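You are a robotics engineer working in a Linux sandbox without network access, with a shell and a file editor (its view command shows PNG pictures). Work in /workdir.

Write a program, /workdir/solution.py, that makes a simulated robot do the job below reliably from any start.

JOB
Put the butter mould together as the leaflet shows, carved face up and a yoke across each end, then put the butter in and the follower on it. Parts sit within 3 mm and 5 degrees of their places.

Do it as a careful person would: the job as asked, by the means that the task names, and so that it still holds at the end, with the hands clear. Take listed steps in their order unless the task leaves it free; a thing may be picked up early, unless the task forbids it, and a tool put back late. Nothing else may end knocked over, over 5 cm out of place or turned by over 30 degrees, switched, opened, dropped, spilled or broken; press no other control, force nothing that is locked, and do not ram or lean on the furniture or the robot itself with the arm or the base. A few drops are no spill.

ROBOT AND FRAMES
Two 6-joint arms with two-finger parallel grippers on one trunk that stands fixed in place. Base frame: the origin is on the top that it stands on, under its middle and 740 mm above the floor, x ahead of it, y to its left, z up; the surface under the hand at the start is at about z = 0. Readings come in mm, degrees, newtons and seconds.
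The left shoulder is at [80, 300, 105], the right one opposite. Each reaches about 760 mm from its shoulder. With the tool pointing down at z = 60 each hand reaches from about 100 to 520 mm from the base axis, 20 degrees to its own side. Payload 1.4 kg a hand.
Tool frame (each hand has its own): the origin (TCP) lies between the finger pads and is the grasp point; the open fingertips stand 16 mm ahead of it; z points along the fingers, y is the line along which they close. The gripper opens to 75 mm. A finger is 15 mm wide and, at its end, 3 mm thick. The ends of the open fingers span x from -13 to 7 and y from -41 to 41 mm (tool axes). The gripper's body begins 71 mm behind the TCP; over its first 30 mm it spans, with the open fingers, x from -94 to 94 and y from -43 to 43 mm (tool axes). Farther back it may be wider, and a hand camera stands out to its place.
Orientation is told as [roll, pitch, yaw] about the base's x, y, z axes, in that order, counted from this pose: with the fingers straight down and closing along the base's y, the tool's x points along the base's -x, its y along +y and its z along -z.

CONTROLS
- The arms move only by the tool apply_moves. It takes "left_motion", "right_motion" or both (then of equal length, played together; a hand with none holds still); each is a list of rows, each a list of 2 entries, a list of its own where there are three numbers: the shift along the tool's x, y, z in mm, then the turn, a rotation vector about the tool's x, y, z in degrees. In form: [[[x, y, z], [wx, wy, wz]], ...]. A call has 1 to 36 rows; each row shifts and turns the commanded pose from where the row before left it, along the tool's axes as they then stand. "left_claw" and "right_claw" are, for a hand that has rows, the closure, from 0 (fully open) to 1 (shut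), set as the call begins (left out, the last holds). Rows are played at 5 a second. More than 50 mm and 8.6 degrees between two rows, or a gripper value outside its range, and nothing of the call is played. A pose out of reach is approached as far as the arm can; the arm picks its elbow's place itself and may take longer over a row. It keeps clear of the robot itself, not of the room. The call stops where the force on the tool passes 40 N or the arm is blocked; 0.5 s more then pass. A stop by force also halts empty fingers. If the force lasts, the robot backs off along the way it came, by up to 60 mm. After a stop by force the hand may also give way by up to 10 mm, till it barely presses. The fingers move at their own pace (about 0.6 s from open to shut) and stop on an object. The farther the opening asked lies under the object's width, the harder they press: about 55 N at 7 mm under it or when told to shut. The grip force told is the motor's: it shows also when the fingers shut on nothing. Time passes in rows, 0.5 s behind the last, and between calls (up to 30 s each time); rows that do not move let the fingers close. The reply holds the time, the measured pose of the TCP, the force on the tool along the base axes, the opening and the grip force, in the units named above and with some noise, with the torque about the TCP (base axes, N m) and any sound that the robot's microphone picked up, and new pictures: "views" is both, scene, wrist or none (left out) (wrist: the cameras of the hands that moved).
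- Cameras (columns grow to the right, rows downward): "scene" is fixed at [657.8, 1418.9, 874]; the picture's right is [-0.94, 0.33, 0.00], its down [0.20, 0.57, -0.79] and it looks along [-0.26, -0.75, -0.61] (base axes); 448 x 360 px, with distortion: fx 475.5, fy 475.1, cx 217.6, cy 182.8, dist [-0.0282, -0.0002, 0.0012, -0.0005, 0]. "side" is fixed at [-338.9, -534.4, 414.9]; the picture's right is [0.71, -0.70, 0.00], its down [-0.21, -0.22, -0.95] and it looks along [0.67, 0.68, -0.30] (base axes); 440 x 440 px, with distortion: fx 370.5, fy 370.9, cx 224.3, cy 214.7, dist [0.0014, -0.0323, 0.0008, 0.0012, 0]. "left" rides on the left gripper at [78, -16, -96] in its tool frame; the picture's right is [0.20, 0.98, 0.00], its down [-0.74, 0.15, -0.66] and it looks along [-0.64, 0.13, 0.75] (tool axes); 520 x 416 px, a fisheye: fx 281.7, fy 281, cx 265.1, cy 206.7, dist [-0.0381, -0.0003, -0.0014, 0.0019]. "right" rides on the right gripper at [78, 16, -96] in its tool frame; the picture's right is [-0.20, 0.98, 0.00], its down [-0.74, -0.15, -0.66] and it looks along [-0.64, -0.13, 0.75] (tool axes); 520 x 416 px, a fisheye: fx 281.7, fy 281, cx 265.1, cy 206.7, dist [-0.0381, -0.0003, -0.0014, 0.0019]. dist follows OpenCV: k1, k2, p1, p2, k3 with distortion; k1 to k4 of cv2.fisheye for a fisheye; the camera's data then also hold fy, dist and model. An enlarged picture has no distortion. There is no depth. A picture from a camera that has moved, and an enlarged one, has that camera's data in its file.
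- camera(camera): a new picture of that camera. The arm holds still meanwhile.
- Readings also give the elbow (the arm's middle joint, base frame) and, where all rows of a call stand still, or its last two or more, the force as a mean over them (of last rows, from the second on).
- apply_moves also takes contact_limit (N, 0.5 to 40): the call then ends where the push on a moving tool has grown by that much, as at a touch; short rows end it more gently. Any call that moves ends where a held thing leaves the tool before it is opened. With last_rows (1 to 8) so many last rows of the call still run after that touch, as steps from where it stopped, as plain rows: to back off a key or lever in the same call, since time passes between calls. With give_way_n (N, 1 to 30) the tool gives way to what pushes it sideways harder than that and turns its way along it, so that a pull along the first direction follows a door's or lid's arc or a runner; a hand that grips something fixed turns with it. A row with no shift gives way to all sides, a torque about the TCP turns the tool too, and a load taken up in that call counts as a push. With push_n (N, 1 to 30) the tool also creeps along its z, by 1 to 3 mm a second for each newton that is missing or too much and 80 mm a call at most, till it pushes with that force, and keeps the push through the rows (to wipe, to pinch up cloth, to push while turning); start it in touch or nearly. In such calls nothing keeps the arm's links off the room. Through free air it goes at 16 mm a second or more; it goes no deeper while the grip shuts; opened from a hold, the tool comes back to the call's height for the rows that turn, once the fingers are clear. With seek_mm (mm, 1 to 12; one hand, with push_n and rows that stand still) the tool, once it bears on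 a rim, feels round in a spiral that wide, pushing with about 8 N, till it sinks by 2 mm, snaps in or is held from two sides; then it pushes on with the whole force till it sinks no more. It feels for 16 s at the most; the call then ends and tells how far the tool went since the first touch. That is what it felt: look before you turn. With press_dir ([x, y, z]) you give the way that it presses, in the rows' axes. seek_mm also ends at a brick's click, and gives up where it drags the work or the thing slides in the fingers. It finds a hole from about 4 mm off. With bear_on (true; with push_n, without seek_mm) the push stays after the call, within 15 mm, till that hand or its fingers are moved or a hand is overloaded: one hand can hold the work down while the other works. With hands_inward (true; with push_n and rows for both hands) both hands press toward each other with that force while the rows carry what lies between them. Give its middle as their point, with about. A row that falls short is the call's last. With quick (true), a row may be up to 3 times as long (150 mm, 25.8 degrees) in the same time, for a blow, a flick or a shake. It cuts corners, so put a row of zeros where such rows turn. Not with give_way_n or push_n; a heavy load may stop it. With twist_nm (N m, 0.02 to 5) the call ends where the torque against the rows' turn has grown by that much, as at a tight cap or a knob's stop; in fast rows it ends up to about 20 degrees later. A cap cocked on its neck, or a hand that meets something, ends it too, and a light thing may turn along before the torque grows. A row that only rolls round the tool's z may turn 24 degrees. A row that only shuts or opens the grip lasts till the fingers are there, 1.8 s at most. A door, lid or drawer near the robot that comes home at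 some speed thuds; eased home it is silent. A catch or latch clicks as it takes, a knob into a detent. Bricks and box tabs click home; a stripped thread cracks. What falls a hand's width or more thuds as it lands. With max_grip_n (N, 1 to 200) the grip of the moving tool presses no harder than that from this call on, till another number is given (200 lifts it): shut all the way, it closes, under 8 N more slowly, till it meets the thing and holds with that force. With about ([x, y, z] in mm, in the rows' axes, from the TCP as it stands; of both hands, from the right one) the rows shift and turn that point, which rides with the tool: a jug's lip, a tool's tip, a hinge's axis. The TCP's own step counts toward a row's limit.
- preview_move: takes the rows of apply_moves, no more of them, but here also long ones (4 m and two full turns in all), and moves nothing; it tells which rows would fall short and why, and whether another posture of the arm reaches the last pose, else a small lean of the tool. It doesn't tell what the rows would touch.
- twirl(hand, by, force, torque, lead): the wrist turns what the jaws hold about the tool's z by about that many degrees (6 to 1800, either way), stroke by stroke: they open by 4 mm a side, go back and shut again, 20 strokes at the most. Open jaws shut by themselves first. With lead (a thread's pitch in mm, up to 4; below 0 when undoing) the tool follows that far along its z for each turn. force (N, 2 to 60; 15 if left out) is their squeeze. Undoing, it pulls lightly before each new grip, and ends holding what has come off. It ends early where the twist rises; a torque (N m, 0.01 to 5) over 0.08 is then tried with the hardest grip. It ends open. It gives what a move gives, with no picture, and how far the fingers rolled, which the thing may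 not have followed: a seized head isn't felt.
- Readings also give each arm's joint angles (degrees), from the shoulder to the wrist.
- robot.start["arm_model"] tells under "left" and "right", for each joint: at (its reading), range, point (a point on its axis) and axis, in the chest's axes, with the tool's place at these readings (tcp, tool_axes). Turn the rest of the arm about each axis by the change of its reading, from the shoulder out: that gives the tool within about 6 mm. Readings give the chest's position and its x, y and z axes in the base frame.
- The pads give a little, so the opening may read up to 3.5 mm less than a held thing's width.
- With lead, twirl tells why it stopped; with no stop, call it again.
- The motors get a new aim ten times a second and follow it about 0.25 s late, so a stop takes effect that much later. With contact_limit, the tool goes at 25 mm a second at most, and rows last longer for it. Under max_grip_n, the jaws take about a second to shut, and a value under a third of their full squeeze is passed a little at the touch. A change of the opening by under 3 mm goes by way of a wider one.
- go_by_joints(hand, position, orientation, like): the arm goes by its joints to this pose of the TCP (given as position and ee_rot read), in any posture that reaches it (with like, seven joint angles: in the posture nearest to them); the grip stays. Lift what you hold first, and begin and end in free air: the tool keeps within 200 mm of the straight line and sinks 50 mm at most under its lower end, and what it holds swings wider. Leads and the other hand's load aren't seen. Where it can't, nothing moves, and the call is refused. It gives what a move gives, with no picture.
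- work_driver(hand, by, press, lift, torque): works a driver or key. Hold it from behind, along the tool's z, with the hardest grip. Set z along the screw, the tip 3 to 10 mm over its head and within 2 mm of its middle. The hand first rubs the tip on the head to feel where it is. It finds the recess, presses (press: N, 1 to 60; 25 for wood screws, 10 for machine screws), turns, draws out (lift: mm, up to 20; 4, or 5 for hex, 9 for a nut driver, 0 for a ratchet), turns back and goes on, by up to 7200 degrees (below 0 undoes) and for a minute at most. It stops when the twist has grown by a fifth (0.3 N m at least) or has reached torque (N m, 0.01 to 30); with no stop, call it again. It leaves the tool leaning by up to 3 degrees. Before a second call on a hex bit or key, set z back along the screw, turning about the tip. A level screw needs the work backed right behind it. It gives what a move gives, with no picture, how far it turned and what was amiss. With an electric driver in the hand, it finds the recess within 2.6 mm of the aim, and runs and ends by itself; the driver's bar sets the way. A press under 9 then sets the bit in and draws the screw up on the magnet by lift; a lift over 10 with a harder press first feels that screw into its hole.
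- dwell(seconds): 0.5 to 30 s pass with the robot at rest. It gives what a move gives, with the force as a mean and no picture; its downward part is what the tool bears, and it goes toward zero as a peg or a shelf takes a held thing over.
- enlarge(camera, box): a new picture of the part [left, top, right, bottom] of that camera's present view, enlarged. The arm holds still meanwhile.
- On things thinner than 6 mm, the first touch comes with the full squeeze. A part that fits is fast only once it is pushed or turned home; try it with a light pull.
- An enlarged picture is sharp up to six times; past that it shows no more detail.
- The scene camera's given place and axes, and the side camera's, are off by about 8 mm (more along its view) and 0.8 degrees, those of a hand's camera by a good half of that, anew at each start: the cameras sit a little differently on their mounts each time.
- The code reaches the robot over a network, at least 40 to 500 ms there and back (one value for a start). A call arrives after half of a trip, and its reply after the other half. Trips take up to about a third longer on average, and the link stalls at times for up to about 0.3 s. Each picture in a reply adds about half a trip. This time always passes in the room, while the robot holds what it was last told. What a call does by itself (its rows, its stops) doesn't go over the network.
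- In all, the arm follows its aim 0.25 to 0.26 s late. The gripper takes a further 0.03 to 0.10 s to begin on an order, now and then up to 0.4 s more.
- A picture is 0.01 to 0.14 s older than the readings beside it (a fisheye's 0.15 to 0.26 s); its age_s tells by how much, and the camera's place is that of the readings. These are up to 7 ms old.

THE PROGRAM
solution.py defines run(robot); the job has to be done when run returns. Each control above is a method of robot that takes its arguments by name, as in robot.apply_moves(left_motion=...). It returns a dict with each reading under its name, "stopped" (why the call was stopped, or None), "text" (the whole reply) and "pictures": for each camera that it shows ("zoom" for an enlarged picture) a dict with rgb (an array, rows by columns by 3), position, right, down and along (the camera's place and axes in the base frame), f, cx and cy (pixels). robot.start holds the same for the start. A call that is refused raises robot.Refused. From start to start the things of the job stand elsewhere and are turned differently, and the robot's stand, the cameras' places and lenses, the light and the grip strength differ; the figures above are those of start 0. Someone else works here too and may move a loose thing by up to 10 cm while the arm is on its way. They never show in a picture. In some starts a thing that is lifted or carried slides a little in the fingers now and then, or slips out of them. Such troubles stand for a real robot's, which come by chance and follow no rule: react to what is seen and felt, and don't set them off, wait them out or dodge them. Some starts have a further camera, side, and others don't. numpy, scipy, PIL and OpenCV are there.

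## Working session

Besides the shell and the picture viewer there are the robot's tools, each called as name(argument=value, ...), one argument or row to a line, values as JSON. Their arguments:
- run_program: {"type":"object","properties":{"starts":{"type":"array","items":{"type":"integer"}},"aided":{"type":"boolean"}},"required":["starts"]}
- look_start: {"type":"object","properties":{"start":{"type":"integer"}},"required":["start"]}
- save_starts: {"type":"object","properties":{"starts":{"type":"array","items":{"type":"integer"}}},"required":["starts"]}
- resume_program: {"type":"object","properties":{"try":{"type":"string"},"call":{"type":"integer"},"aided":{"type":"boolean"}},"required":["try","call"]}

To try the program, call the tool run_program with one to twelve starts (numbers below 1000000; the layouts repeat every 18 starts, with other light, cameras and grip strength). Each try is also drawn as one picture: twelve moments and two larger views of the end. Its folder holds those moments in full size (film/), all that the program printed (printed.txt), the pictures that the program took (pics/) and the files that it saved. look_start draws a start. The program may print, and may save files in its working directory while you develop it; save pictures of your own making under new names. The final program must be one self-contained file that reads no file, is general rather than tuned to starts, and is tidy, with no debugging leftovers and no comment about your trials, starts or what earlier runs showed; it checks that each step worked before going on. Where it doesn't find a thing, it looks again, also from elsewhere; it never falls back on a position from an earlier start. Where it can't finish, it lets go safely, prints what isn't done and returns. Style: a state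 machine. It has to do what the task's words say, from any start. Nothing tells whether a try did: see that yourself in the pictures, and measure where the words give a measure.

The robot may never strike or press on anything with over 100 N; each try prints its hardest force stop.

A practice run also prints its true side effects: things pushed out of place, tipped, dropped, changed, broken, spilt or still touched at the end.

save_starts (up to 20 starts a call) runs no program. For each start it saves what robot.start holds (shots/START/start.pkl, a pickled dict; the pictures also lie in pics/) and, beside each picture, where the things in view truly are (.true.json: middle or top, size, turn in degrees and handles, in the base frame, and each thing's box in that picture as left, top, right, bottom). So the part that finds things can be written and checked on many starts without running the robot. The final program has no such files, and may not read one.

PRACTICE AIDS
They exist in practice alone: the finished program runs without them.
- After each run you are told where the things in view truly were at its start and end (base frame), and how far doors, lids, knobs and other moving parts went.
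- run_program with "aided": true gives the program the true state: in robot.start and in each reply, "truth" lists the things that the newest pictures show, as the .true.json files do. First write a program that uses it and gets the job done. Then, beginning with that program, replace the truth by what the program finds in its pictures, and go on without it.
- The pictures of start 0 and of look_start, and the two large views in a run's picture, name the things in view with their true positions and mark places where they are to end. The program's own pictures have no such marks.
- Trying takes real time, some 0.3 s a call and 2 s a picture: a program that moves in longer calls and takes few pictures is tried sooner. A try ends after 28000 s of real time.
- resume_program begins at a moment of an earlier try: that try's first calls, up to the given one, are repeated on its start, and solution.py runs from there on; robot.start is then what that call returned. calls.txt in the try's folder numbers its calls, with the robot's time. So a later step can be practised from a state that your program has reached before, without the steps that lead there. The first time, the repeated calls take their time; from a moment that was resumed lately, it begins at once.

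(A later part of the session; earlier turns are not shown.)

```bash
cd /workdir; cat src/h_plan.py src/i_search.py
```

```text
# ---------------------------------------------------------------- planning

CRUISE = 108        # hand and load travel above this height, over all that stands on the table
HOVER = 9           # how far a part waits above the mould before it goes in
MAST = np.array([20, 0, 500])
DETOUR = 14         # the cost of setting a part down on the way to take it anew


def gap_to_post(top, radius, points):
    return np.linalg.norm(np.column_stack([points[:, :2] - top[:2], np.maximum(points[:, 2] - top[2], 0)]), axis=1).min() - radius


def backed(tool, distance):
    return tool @ pose(-distance * Z)


def downward(count, lean):
    """Random orientations of a tool that points down, leaning by about so many degrees."""
    return rot(RANDOM.normal(0, lean * DEG, (count, 3)) * (1, 1, 0)) @ rot(np.outer(RANDOM.uniform(-np.pi, np.pi, count), Z)) @ DOWN


def lying_on(shape, face):
    """The shape on the table with this side of its box down and its middle over the origin."""
    T = pose(rotation=Rotation.align_vectors([-Z], [face])[0].as_matrix())
    return pose(-apply(T, shape.middle) * (1, 1, 0) - lowest(shape, T[None]) * Z) @ T


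@dataclass
class Plan:
    arm: Arm
    part: Thing
    grip: np.ndarray        # the tool in the part's axes
    width: float            # between the pads; zero where the shut fingers only press on the part
    cost: float
    seat: int = None        # None where the part does not go to a seat yet
    goal: np.ndarray = None     # the part on the base, or else on the table or in the air
    opening: float = WIDEST     # of the fingers on their way to it
    righting: bool = False      # the grip serves only to hand the part to the other arm


class Planner:
    """Finds grips and ways that keep clear of the things, the leaflet and the robot's stand."""

    def __init__(self, scene):
        self.scene = scene
        self.failures = []      # plans that have not worked
        self.answers = {}       # what the robot has told about poses close to its body

    def stand_gap(self, points):
        return min(gap_to_post(MAST, 45, points),
                   *(gap_to_post(arm.kinematics.foot + 25 * Z, 58, points) for arm in self.scene.arms))

    def body_gap(self, arm, joints, load):
        """A cautious guess of the room between the stand and the arm with its load, given in the tool's axes."""
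        return min(self.stand_gap(apply(arm.tool_at(joints), load)), gap_to_post(MAST, 75, arm.limbs(joints)))

    def mutual_gap(self, arm, joints, load, theirs):
        """The room between the arm with its load and the other one at their joints."""
        other = self.scene.other(arm)
        points, limbs, their_limbs = apply(arm.tool_at(joints), load), arm.limbs(joints), other.limbs(theirs)
        solids = hand_solids(other.opening, other.tool_at(theirs))
        solids += [(other.held.shape, other.tool_at(theirs) @ other.held.local)] if other.held else []
        return min(gap_to(solids, points), gap_to(solids, limbs) - 40, cdist(points[::5], their_limbs).min() - 45,
                   cdist(limbs, their_limbs).min() - 90)

    def crowding(self, arm, T, opening, solids, least):
        """A cost of the hand standing at this pose; infinite where it has less than the least room."""
        hand = hand_points(opening)
        points = apply(T, hand)
        gap = min(gap_to(solids, points), points[:, 2].min() + 3.5, self.scene.table.gap(points),
                  self.stand_gap(apply(T, finger_points(opening))))
        tight = 15 - self.body_gap(arm, arm.solve(T)[0], hand)
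        if gap < least or tight > 55:
            return np.inf
        key = arm, T.round(1).tobytes()
        if tight > 0 and key not in self.answers:
            self.answers[key] = arm.cramp(T)
        return max(least + 4 - gap, 0) / 2 + max(tight, 0) / 20 + self.answers.get(key, 0)

    def reaching(self, plan, start, solids):
        """A cost of reaching for the part that lies at the start. Sets the plan's opening: narrower where there is no room."""
        for spare, cost in ((26, 0), (12, 3)):
            plan.opening = min(plan.width + spare, WIDEST)
            cost += self.crowding(plan.arm, start @ plan.grip, plan.opening, solids, 3)
            if cost < np.inf and gap_to([(plan.part.shape, inverse(plan.grip))], hand_points(plan.opening)) > 1:
                return cost + 3 * (plan.opening < plan.width + 6)
        return np.inf

    def regret(self, arm, part, grips):
        """A cost of the grips that are like those that have failed."""
        return sum(3 * (np.abs(grips - failed.grip)[:, :3, :3].max((1, 2)) < 0.2)
                   for failed in self.failures if failed.arm is arm and failed.part is part)

    @staticmethod
    def aloft(arm, joints, load):
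        """The posture above this one from which the arm can travel. The fingers lean outward where they have to."""
        for _ in range(40):
            T = arm.tool_at(joints)
            missing = CRUISE + 6 - apply(T, load)[:, 2].min()
            if missing < 0.5:
                break
            higher, room = arm.solve(raised(T, min(missing, 10)))
            if room < 4:
                higher, room = arm.solve(pose(T[:3, 3], rot(-3 * DEG * arm.kinematics.chain(joints)[2][1]) @ T[:3, :3]))
            joints = higher if room > min(arm.solve(T)[1], 4) - 0.1 else joints - (0, 1.5, 0, 0, 0, 0)
        return joints

    def way(self, arm, goal, load, start=None, theirs=None):
        """Joint waypoints up, across and down to the goal, past the other arm at their joints; None if there is no clear way."""
        ends = np.array([self.aloft(arm, joints, load) for joints in (arm.joints if start is None else start, goal)])

        def gaps(joints):
            T = arm.tool_at(joints)
            points = apply(T, load)
            return np.array([points[:, 2].min() - CRUISE + 10, 5 * arm.solve(T)[1], self.scene.table.gap(points),
                             50 if theirs is None else self.mutual_gap(arm, joints, load, theirs) - 4, self.body_gap(arm, joints, load)])

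        least = np.minimum(6, np.minimum(*map(gaps, ends)) - 2)
        hubs = hub(ends)
        detours = [[], *[[ends.mean(0) + share * (hubs - ends).mean(0)] for share in (0.3, 0.6, 1)], (ends + hubs) / 2, hubs,
                   *[[arm.solve(backed(arm.tool_at(ends[0]), back))[0]] for back in (40, 80)]]
        tight = []
        for detour in detours:
            path = [ends[0], *detour, ends[1]]
            spare = np.min([gaps(joints) for a, b in zip(path, path[1:])
                            for joints in np.linspace(a, b, 3 + int(np.abs(b - a).max() / 8))[1:]], axis=0) - least
            if spare.min() > 0:
                return [*path, goal]
            if spare[:-1].min() > -4 and spare[-1] > -30:
                tight.append((spare[-1], [*path, goal]))
        return max(tight, key=lambda entry: entry[0])[1] if tight else None

    @staticmethod
    def grips(kind):
        """Tool poses in the part's axes, leaning about the line along which the fingers close, and their costs."""
        choices = list(itertools.product(kind.holds, kind.headings, range(-56, 57, 7)))
        poses = [flat(x, 0, z, heading) @ turn(Y, lean) @ pose(rotation=DOWN) @ pose((0, 0, -PAD)) for (x, z), heading, lean in choices]
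        return np.array(poses), np.array([(lean / 22) ** 2 + (x / 26) ** 2 + abs(np.sin(heading * DEG)) / 2
                                          for (x, _), heading, lean in choices])

    @staticmethod
    def spare_grips(kind):
        """Tool poses in the part's axes that come from any side, their widths and their costs."""
        grips = []
        for axis, width, places in kind.spare_holds:
            for place, across, angle in itertools.product(places, (axis, -axis), range(0, 360, 10)):
                along, offset = rot(axis * angle * DEG) @ np.roll(axis, 1), place - kind.shape.middle
                T = pose(place - PAD * along, np.column_stack([np.cross(across, along), across, along]))
                grips.append((T, width, offset @ offset / 45 ** 2 - 0.15 * np.clip(offset @ along, -5, 5)))
        return map(np.array, zip(*grips))

    @staticmethod
    def strain(arm, tools, height, lenient=False):
        """A cost of going from these poses up by the height; infinite beyond the arm's reach."""
        room = np.minimum(arm.solve(tools)[1], arm.solve(raised(tools, height))[1])
        return np.where(room > (-1 if lenient else 1.5), (np.maximum(14 - room, 0) / 5) ** 2, np.inf)

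    def best(self, part, start, goals, arms):
        """The cheapest plan that takes the part to one of the (seat, goal) pairs, if any. Without a start it is in the hand."""
        kind, held = part.kind, start is None
        grips, costs = (inverse(part.local)[None], np.zeros(1)) if held else self.grips(kind)
        others, options = self.scene.solids(without=[part]), []
        for arm in arms:
            taking = costs if held else costs + self.strain(arm, start @ grips, 32) + self.regret(arm, part, grips)
            for seat, goal in goals:
                end = goal if seat is None else raised(self.scene.base.pose() @ goal, kind.drop)
                total = taking + self.strain(arm, end @ grips, 32 if seat is None else kind.leads[0].rim - kind.drop + HOVER, held)
                options += [(Plan(arm, part, grips[i], kind.width, total[i], seat, goal), end) for i in np.flatnonzero(total < np.inf)]
        best, least = None, np.inf
        for plan, end in sorted(options, key=lambda option: option[0].cost)[:200]:
            if plan.cost < least:
                plan.cost += self.crowding(plan.arm, end @ plan.grip, kind.width, others, -1.5 if held else 0.8)
            if plan.cost < least and not held:
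                plan.cost += self.reaching(plan, start, others)
            if plan.cost < least:
                best, least = plan, plan.cost
        return best

    def free_spots(self, part):
        """Poses on the bare table for the part, the nearest to its way to the mould first."""
        scene = self.scene
        others, middle = scene.solids(without=[part]), (part.pose()[:2, 3] + scene.base.pose()[:2, 3]) / 2
        spots = [flat(*place, 0, RANDOM.uniform(0, 360)) for place in RANDOM.uniform((150, -450), (440, 600), (400, 2))]
        spots.sort(key=lambda spot: np.linalg.norm(spot[:2, 3] - middle))
        return (spot for spot in spots if self.stand_gap(spot[None, :3, 3]) > 130 and scene.table.bare(spot[:3, 3], 45)
                and gap_to(others, apply(spot, part.shape.points[::4])) > 28)

    def to_table(self, arm, upright):
        """A plan that sets down what the arm holds: upright, or on the side that faces away from the hand."""
        resting = np.eye(4) if upright else lying_on(arm.held.shape, nearest_axis(arm.held.local[2, :3]))
        plans = (self.best(arm.held, None, [(None, spot @ resting)], [arm]) for spot in itertools.islice(self.free_spots(arm.held), 60))
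        return min(itertools.islice(filter(None, plans), 3), key=lambda plan: plan.cost, default=None)

    def by_way_of_table(self, part):
        """A plan that sets the part down on a free spot from which it can be taken to a seat."""
        options = []
        for spot in itertools.islice(self.free_spots(part), 30 if tilt_of(part.pose()) < 55 else 0):
            onward = self.best(part, spot, self.scene.free_seats(part.kind), self.scene.arms)
            plan = onward and self.best(part, part.pose(), [(None, spot)], self.scene.arms)
            if plan:
                plan.cost += onward.cost + DETOUR
                options.append(plan)
            if len(options) == 4:
                break
        return min(options, key=lambda plan: plan.cost, default=None)

    def takings(self, taker, part, grip, width):
        """Plans by which the taker closes on the part clear of a hand that holds it with this grip."""
        kind, opening = part.kind, min(part.kind.width + 26, WIDEST)
        grips, costs = self.grips(kind)
        seated = [self.strain(taker, self.scene.base.pose() @ goal @ grips, kind.leads[0].rim) for _, goal in self.scene.free_seats(kind)]
        costs = costs + np.min(seated, axis=0).clip(0, DETOUR / 3) + self.regret(taker, part, grips)
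        giving = [solid for back in (0, 35) for solid in hand_solids(min(width + 14, WIDEST), backed(grip, back))]
        coming, plans = np.vstack([hand_points(opening)[::2] - back * Z for back in (0, 30, 70)]), []
        for i in np.argsort(costs)[:120]:
            gap = gap_to(giving, apply(grips[i], coming))
            if gap > 8:
                plans.append(Plan(taker, part, grips[i], kind.width, costs[i] + (max(28 - gap, 0) / 7) ** 2, opening=opening))
        return sorted(plans, key=lambda plan: plan.cost)[:6]

    def meetings(self, giver, part, grip, width):
        """Plans for the other arm to take the part out of this grip, the cheapest first. The goal is where they meet."""
        taker, options, count = self.scene.other(giver), [], 3000
        load = np.vstack([hand_points(width), apply(inverse(grip), part.shape.corners)])
        outline = load[ConvexHull(load).vertices]
        for plan in self.takings(taker, part, grip, width):
            theirs = poses_from(downward(count, 29), np.zeros(3), RANDOM.uniform((220, -170, 160), (420, 170, 330), (count, 3)))
            ours = theirs @ inverse(plan.grip) @ grip
            room = np.min([arm.solve(backed(tools, back))[1] for arm, tools, far in ((giver, ours, 35), (taker, theirs, 70))
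                           for back in (0, far)], axis=0)
            low = (ours[:, 2, :3] @ outline.T + ours[:, 2, 3:]).min(1)
            costs = plan.cost + (np.maximum(16 - room, 0) / 5) ** 2 + 6 * (1 + theirs[:, 2, 2]) + theirs[:, 2, 3] / 100
            costs[(room < 6) | (low < CRUISE + 10)] = np.inf
            options += [(replace(plan, cost=costs[i], goal=ours[i] @ inverse(grip)), ours[i], theirs[i])
                        for i in np.argsort(costs)[:12] if costs[i] < np.inf]
        for plan, ours, theirs in sorted(options, key=lambda option: option[0].cost):
            postures = ((giver, ours, load), (taker, backed(theirs, 70), hand_points(plan.opening)))
            if all(min(self.body_gap(arm, arm.solve(T)[0], points), self.scene.table.gap(apply(T, points))) > 10 for arm, T, points in postures) \
                    and self.mutual_gap(taker, taker.solve(theirs)[0], BODY_POINTS, giver.solve(ours)[0]) > 8:
                yield plan

    def handover(self, giver, width):
        """The other arm's plan for taking what this one holds, with clear ways there and back."""
        grip = inverse(giver.held.local)
        for plan in itertools.islice(self.meetings(giver, giver.held, grip, width), 15):
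            ours, withdrawn = (giver.solve(backed(plan.goal @ grip, back))[0] for back in (0, 35))
            theirs, waiting = (plan.arm.solve(backed(plan.goal @ plan.grip, back))[0] for back in (0, 70))
            if (self.way(giver, ours, giver.load(), theirs=plan.arm.joints) and self.way(plan.arm, waiting, hand_points(plan.opening), theirs=ours)
                    and self.way(giver, giver.rest, hand_points(WIDEST), withdrawn, theirs)):
                return plan
        return None

    def righting(self, part, start):
        """A plan that picks up a part however it lies at the start, to hand it over or at least to lay it on a free spot."""
        grips, widths, costs = self.spare_grips(part.kind)
        others, options, plans = self.scene.solids(without=[part]), [], []
        slant = np.arccos(np.clip(-(start @ grips)[:, 2, 2], -1, 1)) / DEG
        fit = (slant < 62) & ((start @ grips)[:, 2] @ (0, 0, TIP, 1) > 0)
        for arm in self.scene.arms:
            total = 2 * DETOUR + costs + (slant / 25) ** 2 + self.strain(arm, start @ grips, 32) + self.regret(arm, part, grips)
            options += [Plan(arm, part, grips[i], widths[i], total[i], righting=True) for i in np.flatnonzero((total < np.inf) & fit)]
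        for plan in sorted(options, key=lambda plan: plan.cost)[:600]:
            if len(plans) < 8 and all(other.arm is not plan.arm or np.abs(to_twist(inverse(other.grip) @ plan.grip) * (1, 1, 1, 30, 30, 30)).max() > 12
                                      for other in plans):
                plan.cost += self.reaching(plan, start, others)
                if plan.cost < np.inf:
                    onward = next(self.meetings(plan.arm, part, plan.grip, plan.width), None)
                    plan.cost += min(onward.cost, 2 * DETOUR) if onward else 2 * DETOUR
                    plans.append(plan)
        return min(plans, key=lambda plan: plan.cost, default=None)

    def pressing(self, part, spot, start, end):
        """A plan that sets the shut fingertips on a spot over the part at the start, with room to follow it to the end."""
        others, tools = self.scene.solids(without=[part]), poses_from(downward(600, 17), TIP * Z, spot - TIP * Z)
        moved, options = end @ inverse(start) @ tools, []
        for arm in self.scene.arms:
            costs = (self.strain(arm, tools, 40) + self.strain(arm, moved, 32) + 20 * (1 + tools[:, 2, 2])
                     + np.abs(arm.solve(tools)[0] - arm.joints).max(1) / 30)
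            options += [Plan(arm, part, inverse(start) @ tool, 0, cost, goal=end, opening=0) for tool, cost in zip(tools, costs)]
        return next((plan for plan in sorted(options, key=lambda plan: plan.cost)[:40]
                     if plan.cost + sum(self.crowding(plan.arm, T @ plan.grip, 0, others, 3) for T in (start, end)) < np.inf), None)

    def tamping(self, part):
        """A plan that follows a part down into its seat, if it is one that falls the last of the way and lies over it."""
        seat, goal = min(self.scene.free_seats(part.kind), key=lambda entry: self.scene.misfit(part, entry[1]))
        end = self.scene.base.pose() @ goal
        if not part.kind.drop or np.linalg.norm(apply(part.pose() - end, part.shape.middle)[:2]) > 15:
            return None
        plan = self.pressing(part, apply(end, (part.shape.high[2] + 2) * Z), end, end)
        return plan and replace(plan, seat=seat, goal=goal)

    def drag(self, part):
        """A plan that draws a part which the fingers cannot get round to a spot with more room, nearer to an arm."""
        shape, start, others, ends = part.shape, part.pose(), self.scene.solids(without=[part]), []
        points, middle = apply(start, shape.hull_points), apply(start, inner_points(shape).mean(0))
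        relief, least = Relief(others, middle), np.clip(gap_to(others, points + 3 * Z), -1, 2) - 2
        for angle, length in itertools.product(range(0, 360, 20), (30, 60, 100)):
            shift = rot(Z * angle * DEG) @ X * length
            end = relief.tumble(shape, (pose(shift) @ start)[None])[0]
            outline = apply(end, shape.hull_points)
            if (min(gap_to(others, points + 3 * Z + share * shift) for share in np.linspace(0, 1, length // 3)) > least
                    and min(self.scene.table.gap(outline) + 10, self.stand_gap(outline) - 20) > 0):
                away = min(np.linalg.norm((middle + shift - arm.kinematics.foot)[:2]) for arm in self.scene.arms)
                ends.append((abs(away - 330) / 12 + length / 15 - min(gap_to(others, outline + 6 * Z), 25), end))
        top = middle + (200 - shape.hit(apply(inverse(start), middle + 200 * Z), -start[2:3, :3])[0]) * Z
        fallback = None
        for _, end in sorted(ends, key=lambda entry: entry[0])[:12]:
            plan = self.pressing(part, top, start, pose(apply(end - start, shape.middle)) @ start)
            if plan and self.righting(part, end):
                return plan
            fallback = fallback or plan
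        return fallback

    def choose(self, parts):
        """The plan to follow next for one or two parts of a kind, with an eye to the one that is left."""
        plans = [self.best(part, part.pose(), list(goals), self.scene.arms)
                 for part in parts for _, goals in itertools.groupby(self.scene.free_seats(part.kind), lambda goal: goal[0])]
        plans = [plan for plan in plans if plan]

        def outlook(plan):
            rest = [other.cost for other in plans if other.part is not plan.part and other.seat != plan.seat]
            return 1.01 * plan.cost + min(rest + [2 * DETOUR])

        plan = min(plans, key=outlook, default=None)
        if plan is None or plan.cost > 1.5 * DETOUR:
            plans = [plan, *map(self.by_way_of_table, parts)]
            plans += [self.righting(part, part.pose()) for part in parts if part.fallen and not any(plans)]
            plan = min(filter(None, plans), key=lambda plan: plan.cost, default=None)
        return plan


# ---------------------------------------------------------------- searching

NARROW = 8      # the opening at which the fingers hide least


class Lookout:
    """Picks the viewpoints that show most of the places where a lost thing may be."""

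    def __init__(self, scene, planner):
        self.scene, self.planner = scene, planner
        self.cells = box(np.arange(20, 600, 40), np.arange(-660, 900, 40), (15,))
        distance = np.min([np.linalg.norm(self.cells[:, :2] - arm.kinematics.foot[:2], axis=1) for arm in scene.arms], axis=0)
        self.likely = ((distance > 90) * np.interp(distance, (520, 680), (1, 0)) * np.interp(self.cells[:, 0], (20, 140), (0.3, 1))
                       * np.interp(self.cells[:, 1], (-560, -400), (0.3, 1)))
        self.begin()

    def begin(self):
        self.spots, self.interest, self.fading, self.eyes = self.cells, self.likely.copy(), 0.85, []

    def suspect(self, place):
        """Starts afresh, around the place where a thing was last."""
        self.spots, self.fading, self.eyes = self.cells, 0.5, []
        self.interest = 0.05 * self.likely + np.exp(-0.5 * (np.linalg.norm(self.cells[:, :2] - place[:2], axis=1) / 80) ** 2)

    def focus(self, part):
        """Starts afresh, with the corners of a part that is to be seen well."""
        self.spots, self.fading, self.eyes = np.vstack([self.cells, apply(part.pose(), box(*zip(part.shape.low, part.shape.high)))]), 0.5, []
        self.interest = np.r_[0.001 * self.likely, np.ones(8)]

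    def _viewpoints(self, arm, count=9000):
        foot, hand = arm.kinematics.foot, arm.load() if arm.held else hand_points(NARROW)
        bearing, radius = RANDOM.uniform(-100, 100, count) * DEG, RANDOM.uniform(200, 480, count)
        tools = np.tile(np.eye(4), (count, 1, 1))
        tools[:, :3, 3] = np.column_stack([foot[0] + radius * np.cos(bearing), foot[1] + radius * np.sin(bearing), RANDOM.uniform(130, 330, count)])
        tools[:, :3, :3] = downward(count, 26)
        joints, room = arm.solve(tools)
        x, y, z = (tools[:, :3] @ np.pad(hand[ConvexHull(hand).vertices], ((0, 0), (0, 1)), constant_values=1).T).transpose(1, 0, 2)
        good = ((room > 6) & (z.min(1) > CRUISE + 15) & ((x - 0.3 * z).max(1) < Tabletop.BACK - 40) & ((y * np.sign(foot[1])).min(1) > -120)
                & (np.hypot(x - foot[0], y - foot[1]).min(1) > 110) & (np.hypot(x - MAST[0], y - MAST[1]).min(1) > 130))
        return joints[good], tools[good] @ arm.camera.local

    def _sight(self, arm, cameras):
        """How well each camera would show a thing on each spot, from 0 to 1."""
        points = (self.spots - cameras[:, None, :3, 3]) @ cameras[:, :3, :3]
        distance = np.linalg.norm(points, axis=2)
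        margin = lookup(arm.clear_view(NARROW), arm.lens.project(points)) * distance / arm.lens.focal[0]
        steepness = (cameras[:, 2, 3, None] - self.spots[:, 2] + 15) / distance
        return np.minimum(margin / 70, 1) ** 2 * np.interp(distance, (250, 450, 600), (1, 0.75, 0)) * np.interp(steepness, (0.5, 0.7), (0, 1))

    def next_view(self, arms, active):
        """An arm and its way to a viewpoint; None if there is none."""
        options = []
        self.eyes.append(active.camera.pose()[:2, 3])
        for arm in arms:
            joints, cameras = self._viewpoints(arm)
            sight = self._sight(arm, cameras)
            worth = sight @ self.interest / (1 + np.abs(joints - arm.joints).max(1) / 250) * (1 if arm is active else 0.5)
            for eye in self.eyes:
                worth *= np.clip(np.linalg.norm(cameras[:, :2, 3] - eye, axis=1) / 150, 0.2, 1)
            options += [(worth[i], arm, joints[i], sight[i]) for i in np.argsort(-worth)[:15]]
        for _, arm, joints, sight in sorted(options, key=lambda option: -option[0]):
            way = self.planner.way(arm, joints, arm.load())
            if way:
                self.interest *= 1 - self.fading * sight
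                return arm, way
        return None
```

```bash
cd /workdir; cat src/b_things.py src/e_belief.py; cat dev/lib.py dev/trace.py dev/miss.py dev/scen.py
```

```text
# ---------------------------------------------------------------- the things of the job
# A thing's origin lies under its middle, with x along its length and z up as it sits in the mould.

def base_shape():
    top = (10, 22)
    return Shape.of(box((-115, 115), (-65, 65), (0, 10)), box((-30.6, 30.6), (-12.6, 12.6), (10, 15)),
                    *mirrored(box((-115, 115), (37.5, 65), top), Y), *mirrored(box((90.7, 115), (-37.5, 37.5), top), X),
                    *mirrored(box((-90.7, 90.7), (12.6, 24.5), top), Y), *mirrored(box((30.6, 90.7), (-12.6, 12.6), top), X))


def print_block_shape():
    """The carving shows a border line and a dot."""
    border = [mark for side in (1, -1) for edge in (0.8, -0.8)
              for mark in line((-41, side * 20 + edge, 19), (41, side * 20 + edge, 19))
              + line((side * 45 + edge, -16, 19), (side * 45 + edge, 16, 19))]
    return Shape.of(box((-49, 49), (-24.5, 24.5), (6, 19)), box((-30, 30), (-12.2, 12.2), (0, 6)), marks=border + circle(5.6, 19))


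def side_board_shape():
    """Its dados are on the -y face, its notches in the top edge."""
    spans = [(49.6, 60.8, -1, 67), (60.8, 66.5, -6, 67), (66.5, 81.9, -6, 59.5), (81.9, 90, -6, 67)]
    ends = [piece for near, far, face, top in spans for piece in mirrored(box((near, far), (face, 6), (0, top)), X)]
    return Shape.of(box((-49.6, 49.6), (-6, 6), (0, 67)), *ends)


def end_board_shape():
    outline = [(20, 56)] + [(10 + 10 * np.cos(a * DEG), 62 + 10 * np.sin(a * DEG)) for a in (0, 30, 60, 90)]
    tab = np.array([(side * x, y, z) for x, z in outline for side in (1, -1) for y in (-5, 5)])
    return Shape.of(box((-29.5, 29.5), (-5, 5), (0, 56)), tab)


def holder_shape(length, width, slot, slot_width):
    xs = (-length / 2, length / 2)
    inner, outer = slot - slot_width / 2, slot + slot_width / 2
    return Shape.of(box(xs, (-width / 2, width / 2), (0, 8)), box(xs, (-inner, inner), (8, 22)),
                    *mirrored(box(xs, (outer, width / 2), (8, 22)), Y))


@dataclass
class Lead:
    """How a part finds its opening along one of its axes: tilted, with one edge first, which is then pushed to its wall."""

    rim: float              # how high the part is above its seat when that edge reaches the opening
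    half: float             # how far the edge lies from the middle
    tilt: float
    back: float             # how far the edge keeps from its wall on the way in
    push: float             # how far beyond the wall it is then led
    level: float = 0        # how high the edge lies on the part
    outward: int = 0        # 1 or -1 where it has to be the outer or the inner edge


@dataclass(eq=False)
class Kind:
    name: str
    shape: Shape
    hues: tuple             # the range of its colour, from yellow to red, against the table's
    rack: tuple = ()        # for a holder: the kind it holds, and where
    seats: tuple = ()       # its places on the base: for each, the poses in which it may sit there
    leads: tuple = ()       # along its length and across it
    drop: float = 0         # how far above its seat it has to be let go
    slack: float = 3.3      # how far off its corners may seem to be when it sits
    holds: tuple = ()       # (x, z) of the places where the pads may take it
    width: float = 0        # between the pads
    headings: tuple = (0, 180)      # of the hand that takes it
    squeeze: float = 200
    spare_holds: tuple = ()         # for when it lies anyhow: the axis across which the pads close, the width, and places
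    knob: float = 0         # the height of a reddish knob on it
    reversible: bool = False        # it may sit either way up


def both_ways(x, y, z, yaw):
    return flat(x, y, z, yaw), flat(x, y, z, yaw + 180)


YELLOW, WOOD, RED, DARK = (-0.5, -0.08), (-0.17, 0.13), (0.13, 0.5), (0, 0.5)
BASE = Kind("base", base_shape(), (-0.13, 0.3))
PRINT = Kind("print block", print_block_shape(), RED, seats=(both_ways(0, 0, 16, 0),),
             leads=(Lead(6, 30, 3, 3, 2), Lead(6, 12.2, 6, 3, 2)), holds=((0, 16.5), (20, 16.5), (-20, 16.5)), width=49,
             spare_holds=((Y, 49, box((-38, -22, 22, 38), (0,), (9.8, 15))), (Z, 13, box((-41, 41), (-12, 0, 12), (12.5,)))))
SIDE = Kind("side board", side_board_shape(), WOOD, seats=((flat(0, 31, 12, 0),), (flat(0, -31, 12, 180),)),
            leads=(Lead(10, 90, 1.5, 3, 2), Lead(10, 6, 10, 3.5, 2.5, outward=-1)),
            holds=tuple((x, 52) for x in (0, 20, -20, 36, -36)), width=12,
            spare_holds=((Z, 67, box((-86, -58, -30, 0, 30, 58, 86), (-5.5, -2.5, 2.5, 5.5), (33.5,))),
                         (Y, 12, box((-72, -36, 0, 36, 72), (0,), (12, 48)))))
END = Kind("end board", end_board_shape(), WOOD, seats=(both_ways(55.1, 0, 22, 90), both_ways(-55.1, 0, 22, 90)),
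           leads=(Lead(57, 29.5, 6, 2, 2.2), Lead(57, 5, 10, 2.5, 2)), holds=((0, 54), (0, 60), (0, 65)), width=10,
           spare_holds=((X, 59, box((0,), (-5.5, -3.5, 0, 3.5, 5.5), (5, 25, 50))), (Z, 72, box((0,), (-3.5, 3.5), (36,))),
                        (Y, 10, box((-22, 0, 22), (0,), (8, 28, 48)))))
YOKE = Kind("yoke", Shape.of(box((-51, 51), (-7, 7), (15, 32)), *mirrored(box((38.5, 51), (-7, 7), (0, 15)), X)), DARK,
            seats=(both_ways(74.2, 0, 56.5, 90), both_ways(-74.2, 0, 56.5, 90)),
            leads=(Lead(22.5, 38.5, 4, -2.5, -1), Lead(7.5, 7, 9, 2.5, 2, level=15, outward=1)),
            holds=((0, 29), (24, 31), (-24, 31), (44, 31), (-44, 31)), width=14,
            spare_holds=((Z, 17, box((-24, 0, 24), (-2.2, 2.2), (23.5,))), (Z, 32, box((-44, 44), (-2.2, 2.2), (16,))),
                         (Y, 14, box((-44, -24, 0, 24, 44), (0,), (21,)))))
BUTTER = Kind("butter", Shape.of(box((-48, 48), (-23.5, 23.5), (0, 36))), YELLOW, seats=(both_ways(0, 0, 35, 0),),
              leads=(Lead(59, 48, 4, 1.5, 2), Lead(44, 23.5, 4, 1.5, 0.5)), drop=23.5, slack=10,
              holds=((0, 32),), width=47, squeeze=20,
              spare_holds=((Z, 36, box((-34, 0, 34), (-10, 10), (18,))), (Y, 47, box((-34, 34), (0,), (18,)))), reversible=True)
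FOLLOWER = Kind("follower", Shape.of(box((-49, 49), (-24.5, 24.5), (0, 12)),
                                     rounded=[drum((12, 12), (9, 26)), drum((13, 26), (14, 30), (14, 39), (10, 42))]),
                (YELLOW[1], WOOD[1]), seats=(both_ways(0, 0, 71, 0),), leads=(Lead(23, 49, 4, 2.5, 2.2), Lead(8, 24.5, 4, 2.5, 1.8)),
                holds=((0, 32),), width=28, headings=tuple(range(0, 360, 15)), knob=34,
                spare_holds=((Y, 49, box((-38, -22, 0, 22, 38), (0,), (3, 9.2))), (Z, 12, box((-36, 36), (-14, 0, 14), (6,)))))
SIDE_HOLDER = Kind("side board holder", holder_shape(140, 104, 32, 13.4), WOOD,
                   rack=(SIDE, (flat(0, 32, 8, 0), flat(0, -32, 8, 180))))
END_HOLDER = Kind("end board holder", holder_shape(50, 100, 30, 11.4), WOOD,
                  rack=(END, (flat(0, 30, 8, 0), flat(0, -30, 8, 180))))
LEAFLET_ORDER = [PRINT, SIDE, SIDE, END, END, YOKE, YOKE, BUTTER, FOLLOWER]


# ---------------------------------------------------------------- the hand, in the tool's axes

TIP, PAD = 16, 9        # how far the fingertips and the middle of the pads stand ahead of the TCP
FINGER_SECTIONS = [(16, -6, 0, 2.65), (-10.7, -29.3, 1.3, 7.45), (-48, -62, 3.2, 22.9), (-71, -84, 4, 24)]  # z, back, inner, outer
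FINGER_PIECES = [np.vstack([box((back, 7), (inner, outer), (z,)) for z, back, inner, outer in pair])
                 for pair in zip(FINGER_SECTIONS, FINGER_SECTIONS[1:])]
FINGERS = {side: Shape.of(*[piece * (1, side, 1) for piece in FINGER_PIECES]) for side in (1, -1)}
PALM = Shape.of(box((-94, 9), (-62, 62), (-101, -68)), box((-80, -8), (-40, 40), (-240, -101)))
CAMERA_CASE = Shape.of(box((55, 100), (-38, 38), (-128, -82)))


def finger_solids(opening):
    return [(shape, pose((0, side * opening / 2, 0))) for side, shape in FINGERS.items()]


def hand_solids(opening, tool):
    return [(shape, tool @ T) for shape, T in finger_solids(opening)] + [(PALM, tool), (CAMERA_CASE, tool)]


# ---------------------------------------------------------------- what is believed

class Frame:
    """A pose within a parent frame, or within the base frame. Its error is a twist in the parent's axes."""

    parent = local = span = None

    def lineage(self):
        return (self.parent.lineage() if self.parent else []) + [self]

    def pose(self):
        return self.parent.pose() @ self.local if self.parent else self.local

    def basis(self):
        """What its error does to it, as a twist in its own axes."""
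        return adjoint(inverse(self.local))

    def nudge(self, error):
        self.local = self.local @ from_twist(self.basis() @ error)


class Linkage(Frame):
    """The tool as the joints carry it. Its error is how far each joint stands from its reading."""

    def __init__(self, kinematics):
        self.kinematics, self.readings, self.offsets = kinematics, np.zeros(6), np.zeros(6)

    def basis(self):
        return self.kinematics.jacobian(self.readings + self.offsets)

    def nudge(self, error):
        self.offsets = self.offsets + error
        self.local = self.kinematics.tool(self.readings + self.offsets)


class Belief:
    """An iterated Kalman filter over a tree of frames: it calibrates the arms while it locates the things."""

    def __init__(self):
        self.frames, self.covariance = [], np.zeros((0, 0))
        self.ground = Frame()
        self.place(self.ground, None, np.eye(4), np.zeros((6, 6)))

    def place(self, frame, parent, local, covariance):
        """Sets a frame anew and forgets what was known of it."""
        if frame.span is None:
            frame.span = slice(len(self.covariance), len(self.covariance) + 6)
            self.frames.append(frame)
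            self.covariance = np.pad(self.covariance, (0, 6))
        frame.parent, frame.local = parent, local
        self.loosen(frame, covariance, keep=0)

    def loosen(self, frame, covariance, keep=1):
        """Adds doubt, given in the frame's own axes or, for a linkage, by its joints."""
        carry = np.eye(6) if isinstance(frame, Linkage) else adjoint(frame.local)
        self.covariance[frame.span] *= keep
        self.covariance[:, frame.span] *= keep
        self.covariance[frame.span, frame.span] += carry @ covariance @ carry.T

    def _relation(self, frame, viewer):
        J = np.zeros((6, len(self.covariance)))
        for sign, end in ((1, frame), (-1, viewer)):
            for link in end.lineage():
                J[:, link.span] += sign * adjoint(link.pose()) @ link.basis()
        return inverse(viewer.pose()) @ frame.pose(), adjoint(inverse(frame.pose())) @ J

    def expect(self, frame, viewer):
        """The frame's pose in the viewer's axes, and its covariance."""
        T, J = self._relation(frame, viewer)
        return T, J @ self.covariance @ J.T

    def surprise(self, frame, viewer, fit, noise):
        """By how many deviations the fit lies off what was expected."""
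        T, covariance = self.expect(frame, viewer)
        error = to_twist(inverse(fit.pose) @ T)
        return np.sqrt(error @ np.linalg.solve(np.eye(6) + fit.information @ (covariance + noise), fit.information @ error))

    def fuse(self, frame, viewer, fit, noise):
        damping = np.linalg.inv(np.eye(6) + fit.information @ noise)
        information, pull = damping @ fit.information, damping @ fit.pull
        total = np.zeros(len(self.covariance))
        for _ in range(3):
            T, J = self._relation(frame, viewer)
            shared = self.covariance @ J.T
            gain = shared @ np.linalg.inv(np.eye(6) + information @ J @ shared)
            step = gain @ (pull - information @ (to_twist(inverse(fit.pose) @ T) - J @ total)) - total
            for each in self.frames:
                each.nudge(step[each.span])
            total += step
        self.covariance -= gain @ information @ shared.T
        self.covariance = (self.covariance + self.covariance.T) / 2
import os
for v in('OMP_NUM_THREADS','OPENBLAS_NUM_THREADS'): os.environ[v]='1'
import sys,pickle,time,glob,json
sys.path.insert(0,'/workdir/dev')
import build
open('/workdir/dev/_all.py','w').write(build.source())
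from _all import *
cv2.setNumThreads(1)
np.set_printoptions(precision=2,suppress=True,linewidth=190)
def tile(ims,out,cols=2):
    h=max(i.shape[0] for i in ims); w=max(i.shape[1] for i in ims); rows=-(-len(ims)//cols)
    W=np.zeros((rows*h,cols*w,3),np.uint8)
    for k,i in enumerate(ims): W[k//cols*h:k//cols*h+i.shape[0],k%cols*w:k%cols*w+i.shape[1]]=i
    cv2.imwrite(out,W[...,::-1])
def overlay(pic,rgb,items,scale=1.5,gain=1.3):
    im=cv2.resize(np.clip(rgb*gain,0,255).astype(np.uint8),None,fx=scale,fy=scale,interpolation=cv2.INTER_CUBIC)
    for k,(sh,T) in enumerate(items):
        for p in pic.creases_in_view(sh,T,[x for j,x in enumerate(items) if j!=k],3000)[0]:
            x,y=((p+0.5)*scale-0.5).round().astype(int); im[y,x]=(0,255,0)
    return im
def tw(T): return to_twist(T)/[1,1,1,DEG,DEG,DEG]
def truth(s):
    th={}
    for f in glob.glob(f'/workdir/shots/{s%18}/pics/*.true.json'):
        for t in json.load(open(f))['things']: th[(t['name'],tuple(t['centre']))]=t
    return list(th.values())
NAMES={'mould base':(BASE,0),'carved print block':(PRINT,0),'dark yoke':(YOKE,90),'block of cold butter':(BUTTER,0),'follower with a knob':(FOLLOWER,0),'side board holder':(SIDE_HOLDER,0),'end board holder':(END_HOLDER,90)}
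def true_poses(s):
    return [(NAMES[t['name']][0],flat(*t['centre'][:2],max(0,t['centre'][2]-18) if 'butter' in t['name'] else 0,t['yaw']+NAMES[t['name']][1])) for t in truth(s) if t['name'] in NAMES]
class Stub:
    Refused=RuntimeError
    def __init__(s,st): s.start=st
def true_scene(s):
    S=Scene(Stub(pickle.load(open(f'/workdir/shots/{s%18}/start.pkl','rb')))); left=true_poses(s)
    for t in S.things:
        if t.parent is None:
            k=next(i for i,(kk,G) in enumerate(left) if kk is t.kind); S.belief.place(t,None,left.pop(k)[1],spread(.5,.3)); t.lost=False
    S.table.limit=np.full(len(Tabletop.YS),645.)
    S.table.votes[:]=1
    for t in truth(s):
        if t['name']=='leaflet':
            T=flat(*t['centre'][:2],0,t['yaw']); P=apply(T,[(u,-t['size'][1]/2,0) for u in(-t['size'][0]/2,t['size'][0]/2)]); P=P[np.argsort(P[:,1])]
            m=(Tabletop.YS>P[0,1]-30)&(Tabletop.YS<P[1,1]+30); S.table.limit[m]=np.interp(Tabletop.YS[m],P[:,1],P[:,0])-8
    return S
ASKED=[0]
_real=np.vstack([surface_points(Shape.of(box((-94,9),(-25,25),(-101,-68)),box((-70,-15),(-40,40),(-240,-68))),12),surface_points(CAMERA_CASE,18)])
def fake_oracle(arm,T):
    ASKED[0]+=1; P=apply(T,np.vstack([_real,finger_points(75)]))
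    return gap_to_post(arm.kinematics.foot+5*Z,56,P)>0 and gap_to_post(np.array([20,0,30]),55,P)>0 and gap_to_post(np.array([0,0,500]),30,P)>0

import os as _os
np.set_printoptions(precision=1,suppress=True,linewidth=200)
_LOG=open('trace.txt','w'); _ST={'calls':0,'t':0,'pic':0}
def _say(*a): print('[%d %.0fs]'%(_ST['calls'],_ST['t']),*a,file=_LOG,flush=True)
def _tw(T): return to_twist(T)/[1,1,1,DEG,DEG,DEG]
def _wrap(cls,name,after):
    f=getattr(cls,name)
    def g(self,*a,**k):
        r=f(self,*a,**k); after(self,r,*a,**k); return r
    setattr(cls,name,g)
for _s in State:
    if _s is not State.DONE:
        def _mk(n):
            f=getattr(Job,n)
            def g(self):
                _say('==',n.upper(),self.plan.part.kind.name if self.plan and n not in('choose','search') else '')
                try: r=f(self)
                except Exception as e: _say('!!',type(e).__name__,str(e)[:300]); raise
                if n=='choose' and self.plan: p=self.plan; _say('plan',p.part.kind.name,p.arm.hand,'x %.0f lean %.0f seat %s cost %.1f'%(apply(p.grip,[0,0,PAD])[0],180-tilt_of(p.grip),p.seat,p.cost),p.part.pose()[:3,3],*(['RIGHTING',apply(p.grip,[0,0,PAD]),p.width,p.opening] if p.righting else ['DRAG',p.goal[:3,3]] if not p.width else []))
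                if n=='offer' and self.onward: p=self.onward; _say('meet',p.goal[:3,3],apply(p.grip,[0,0,PAD]),'lean %.0f cost %.1f'%(180-tilt_of(p.grip),p.cost),self.arm.joints,p.arm.solve(p.goal@p.grip)[0])
                return r
            setattr(Job,n,g)
        _mk(_s.name.lower())
_fits=[]
_si=Job.sits
def _sits(self,part):
    e=min((_tw(inverse(self.scene.base.pose()@g)@part.pose()) for _,g in self.scene.free_seats(part.kind)),key=np.linalg.norm); m=min(self.scene.misfit(part,g) for _,g in self.scene.free_seats(part.kind)); r=_si(self,part); _say('sits',part.kind.name,e,'m%.1f'%m,r); return r
Job.sits=_sits
_sp=Scene.splay
def _splay(self,arm):
    _fits.clear(); r=_sp(self,arm); _say('  SPLAY %.1f'%r,*['q%.2f %s'%(f.quality,_tw(inverse(e)@f.pose)) for f,e in _fits if f]); return r
Scene.splay=_splay
_wrap(Scene,'misfit',lambda s,r,p,g:any(a.held is p for a in s.arms) and _say('  HELDFIT',p.kind.name,'m%.1f'%r,_tw(inverse(s.base.pose()@g)@p.pose())))
_SETS=[]; _ff=Scene.find_fallen
def _find(self,part):
    import pickle
    _SETS.append(dict(kind=part.kind.name,place=part.local[:3,3].copy(),heading=yaw_of(part.local),call=_ST['calls'],truth=_ST['r'].get('truth'),solids=[(t.kind.name,t.pose()) for t in self.things if self.known(t)],
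        snaps=[(np.uint8(p.image+.5),p.lens.focal,p.lens.centre,p.lens.bend,np.uint8(np.minimum(p.clear,255)),c) for p,c in self.snapshots[-5:]],limit=self.table.limit.copy(),n=len(self.snapshots)))
    pickle.dump(_SETS,open('fallen.pkl','wb')); r=_ff(self,part)
    _say('  FALLEN',part.kind.name,r,len(self.snapshots),*([apply(part.pose(),part.shape.middle),'up',part.pose()[2,:3]] if r else [])); return r
Scene.find_fallen=_find
_wrap(Picture,'fit',lambda s,r,sh,e,*a,**k:_fits.append((r,e)))
_tr=Scene.track; _DUMP=[]
_wrap(Belief,'surprise',lambda s,r,*a:_ST.setdefault('s',r))
def _track(self,pic,arm,thing):
    _fits.clear(); _ST.pop('s',0); r=_tr(self,pic,arm,thing); su=_ST.get('s',0)
    if r is False or su>3.5 or thing.parent or (r and thing is self.base and arm.held):
        _say('  track',thing.kind.name,r,'s%.1f'%su,*['q%.2f %s'%(f.quality,_tw(inverse(e)@f.pose)) for f,e in _fits if f])
    return r
Scene.track=_track
_wrap(Scene,'study',lambda self,r,arm,*a:_DUMP.append((_ST['calls'],arm.hand,'',0,[(t.kind.name,inverse(arm.camera.pose())@t.pose()) for t in self.things if self.known(t)])))
_wrap(Scene,'detect',lambda s,r,p,a,t,o,*x,**k:r and _say('  found',t.kind.name,t.pose()[:3,3],'%.0f tilt %.0f'%(yaw_of(t.pose()),tilt_of(t.pose()))))
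_fi=Fitting.__init__
def _finit(self,*a): _fi(self,*a); _ST['fit']=self
Fitting.__init__=_finit
def _moved(tag):
    def f(self,r,T,*a,**k):
        T=T[-1] if isinstance(T,list) else T; F=_ST.get('fit'); e=self.tool.pose()@inverse(T)
        if self.held and F and F.plan.part is self.held and np.linalg.norm((F.seat()-self.held.pose())[:2,3])<20:
            want=inverse(F.seat())@T@self.held.local; got=inverse(F.seat())@self.held.pose()
            L=F.leads; c=np.array([F.corner[0]*L[0].half,F.corner[1]*L[1].half,L[1].level]); sg=np.array([*F.corner,1]); sr=np.array([-F.corner[1],F.corner[0],1])
            _say('  ',tag,'want',(apply(want,c)-c)*sg,'got',(apply(got,c)-c)*sg,_tw(got)[3:]*sr,'F',np.array(_ST['r'][self.hand+'_contact_force'])@F.seat()[:3,:3]*sg)
        else: _say('  ',tag,'err',self.tool.pose()[:3,3]-T[:3,3],_tw(e)[3:],'w %.1f'%self.opening)
    return f
_wrap(Arm,'glide',_moved('glide')); _wrap(Arm,'settle',_moved('settle'))
_wrap(Arm,'grip',lambda s,r,*a,**k:_say('   grip',a,'w %.1f'%s.opening,'N',_ST['r'][s.hand+'_grip_force']))
_run0=Job.run
def _keep(job,name):
    import pickle,io
    class P(pickle.Pickler):
        def persistent_id(s,o):
            if o is job.robot: return 'robot'
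            if isinstance(o,Kind): return o.name
            if isinstance(o,Shape) and any(o is k.shape for k in _KINDS.values()): return '#'+next(n for n,k in _KINDS.items() if k.shape is o)
    f=io.BytesIO(); P(f).dump(job); open('job_%03d_%s.pkl'%(_ST['calls'],name),'wb').write(f.getvalue())
_KINDS={k.name:k for k in (BASE,PRINT,SIDE,END,YOKE,BUTTER,FOLLOWER,SIDE_HOLDER,END_HOLDER)}
def _body(robot):
    class Count:
        start=robot.start; Refused=robot.Refused
        def __getattr__(s,n):
            def f(**k):
                r=getattr(robot,n)(**k); _ST['calls']+=1
                if 't' in r: _ST['t']=r['t']; _ST['r']=r
                if r.get('stopped'): _say('  STOPPED',r['stopped'])
                for key in r:
                    if 'sound' in key or 'heard' in key: _say('  SOUND',r[key])
                return r
            return f
    try: _run(Count())
    finally:
        import pickle; pickle.dump(_DUMP,open('dump.pkl','wb'))
def run(robot):
    _guard(robot,_body,3600)

# ---- misplaces the first attempt at some parts on purpose
_seat0=Fitting.seat; _ins0=Job.insert; _ERR={}; _MR=[]
def _insert(self):
    if not _MR: _MR.append(np.random.default_rng(int(self.robot.start['pictures']['left']['rgb'].sum())))
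    part,R=self.plan.part,_MR[0]; _ERR['now']=np.eye(4)
    if part not in _ERR:
        _ERR[part]=1; s=R.choice((-1,1),3)
        if part.kind is END: _ERR['now']=flat(R.uniform(1,3)*s[0],0,0,R.uniform(2.5,6)*s[1])
        if part.kind is BUTTER: _ERR['now']=flat(R.uniform(2.5,5)*s[0],0,0,0)
        if part.kind is YOKE and R.random()<.5: _ERR['now']=flat(0,R.uniform(0,3)*s[0],0,R.uniform(2,4)*s[1])
        _say('  MISS',_tw(_ERR['now']))
    try: return _ins0(self)
    finally: _ERR['now']=np.eye(4)
Job.insert=_insert
Fitting.seat=lambda self:_seat0(self)@_ERR.get('now',np.eye(4))

# ---- lets parts go on purpose: TESTS gives the chance and the share of tipped drops for each kind
TESTS={'print block':(1,1),'side board':(1,0)}; UPTO=2; ONCE=True
del LEAFLET_ORDER[UPTO:]
_carry=Job.carry; _seen=set(); _R=None
def _dropping(self):
    global _R
    arm,part,scene=self.plan.arm,self.plan.part,self.scene
    if _R is None: _R=np.random.default_rng(int(self.robot.start['pictures']['left']['rgb'].sum()))
    key=part.kind if ONCE else part; chance,tipped=TESTS.get(part.kind.name,(0,0))
    if key in _seen or self.plan.seat is None: return _carry(self)
    _seen.add(key)
    if _R.random()>=chance: return _carry(self)
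    self.use(arm)
    if _R.random()<tipped:
        spot=next(self.planner.free_spots(part)); n=20000; load=arm.load()
        parts=poses_from(Rotation.random(n,random_state=1).as_matrix(),np.zeros(3),spot[:3,3]+_R.uniform((-30,-30,110),(30,30,200),(n,3)))
        tools=parts@inverse(part.local); q,room=arm.solve(tools); low=(tools[:,2,:3]@load[::7].T+tools[:,2,3:]).min(1)
        for i in np.argsort(np.maximum(parts[:,2,2],-.6)+2*np.abs(tools[:,2,1])+9*(tools[:,2,2]>-.1)+low/300+9*(room<5)+9*(low<112))[:30]:
            way=self.planner.body_gap(arm,q[i],load)>15 and scene.table.gap(apply(tools[i],load))>10 and self.planner.way(arm,q[i],load)
            if way: break
        arm.travel(way); _say('DROP tipped',part.kind.name,part.pose()[:3,3],'%.0f'%tilt_of(part.pose())); arm.play([arm.command]*3,opening=75)
        raise Setback('let go on purpose')
    way=self.planner.way(arm,self.planner.aloft(arm,arm.solve(Fitting(scene,self.plan).waiting())[0],arm.load()),arm.load())
    poses=arm.steps([arm.kinematics.solve(arm.command)[0],*way],40); k=min(len(poses)-1,int(_R.integers(4,len(poses)+1)))
    arm.play(poses[:k]); _say('DROP',part.kind.name,part.pose()[:3,3]); arm.play(poses[k:k+3],opening=min(75,part.kind.width+12))
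    raise Setback('let go on purpose')
Job.carry=_dropping
_gr=Planner.grips
def _grips(kind):
    G,C=_gr(kind)
    if kind not in _seen and TESTS.get(kind.name,(0,0))[1]==1: C=C+12*(np.abs(G[:,2,2])>.8)
    return G,C
Planner.grips=staticmethod(_grips)
_ff2=Scene.find_fallen
def _few(self,part):
    if len(self.snapshots)>6: raise KeyboardInterrupt
    return _ff2(self,part)
Scene.find_fallen=_few
_ch=Job.choose
def _choose(self):
    if self.setbacks>8 or (UPTO==2 and any(t.kind is SIDE and t.seat is not None and t in _was for t in self.scene.things)): return State.FINISH
    r=_ch(self); _was.update(t for t in self.scene.things if t.fallen); return r
_was=set(); Job.choose=_choose
```

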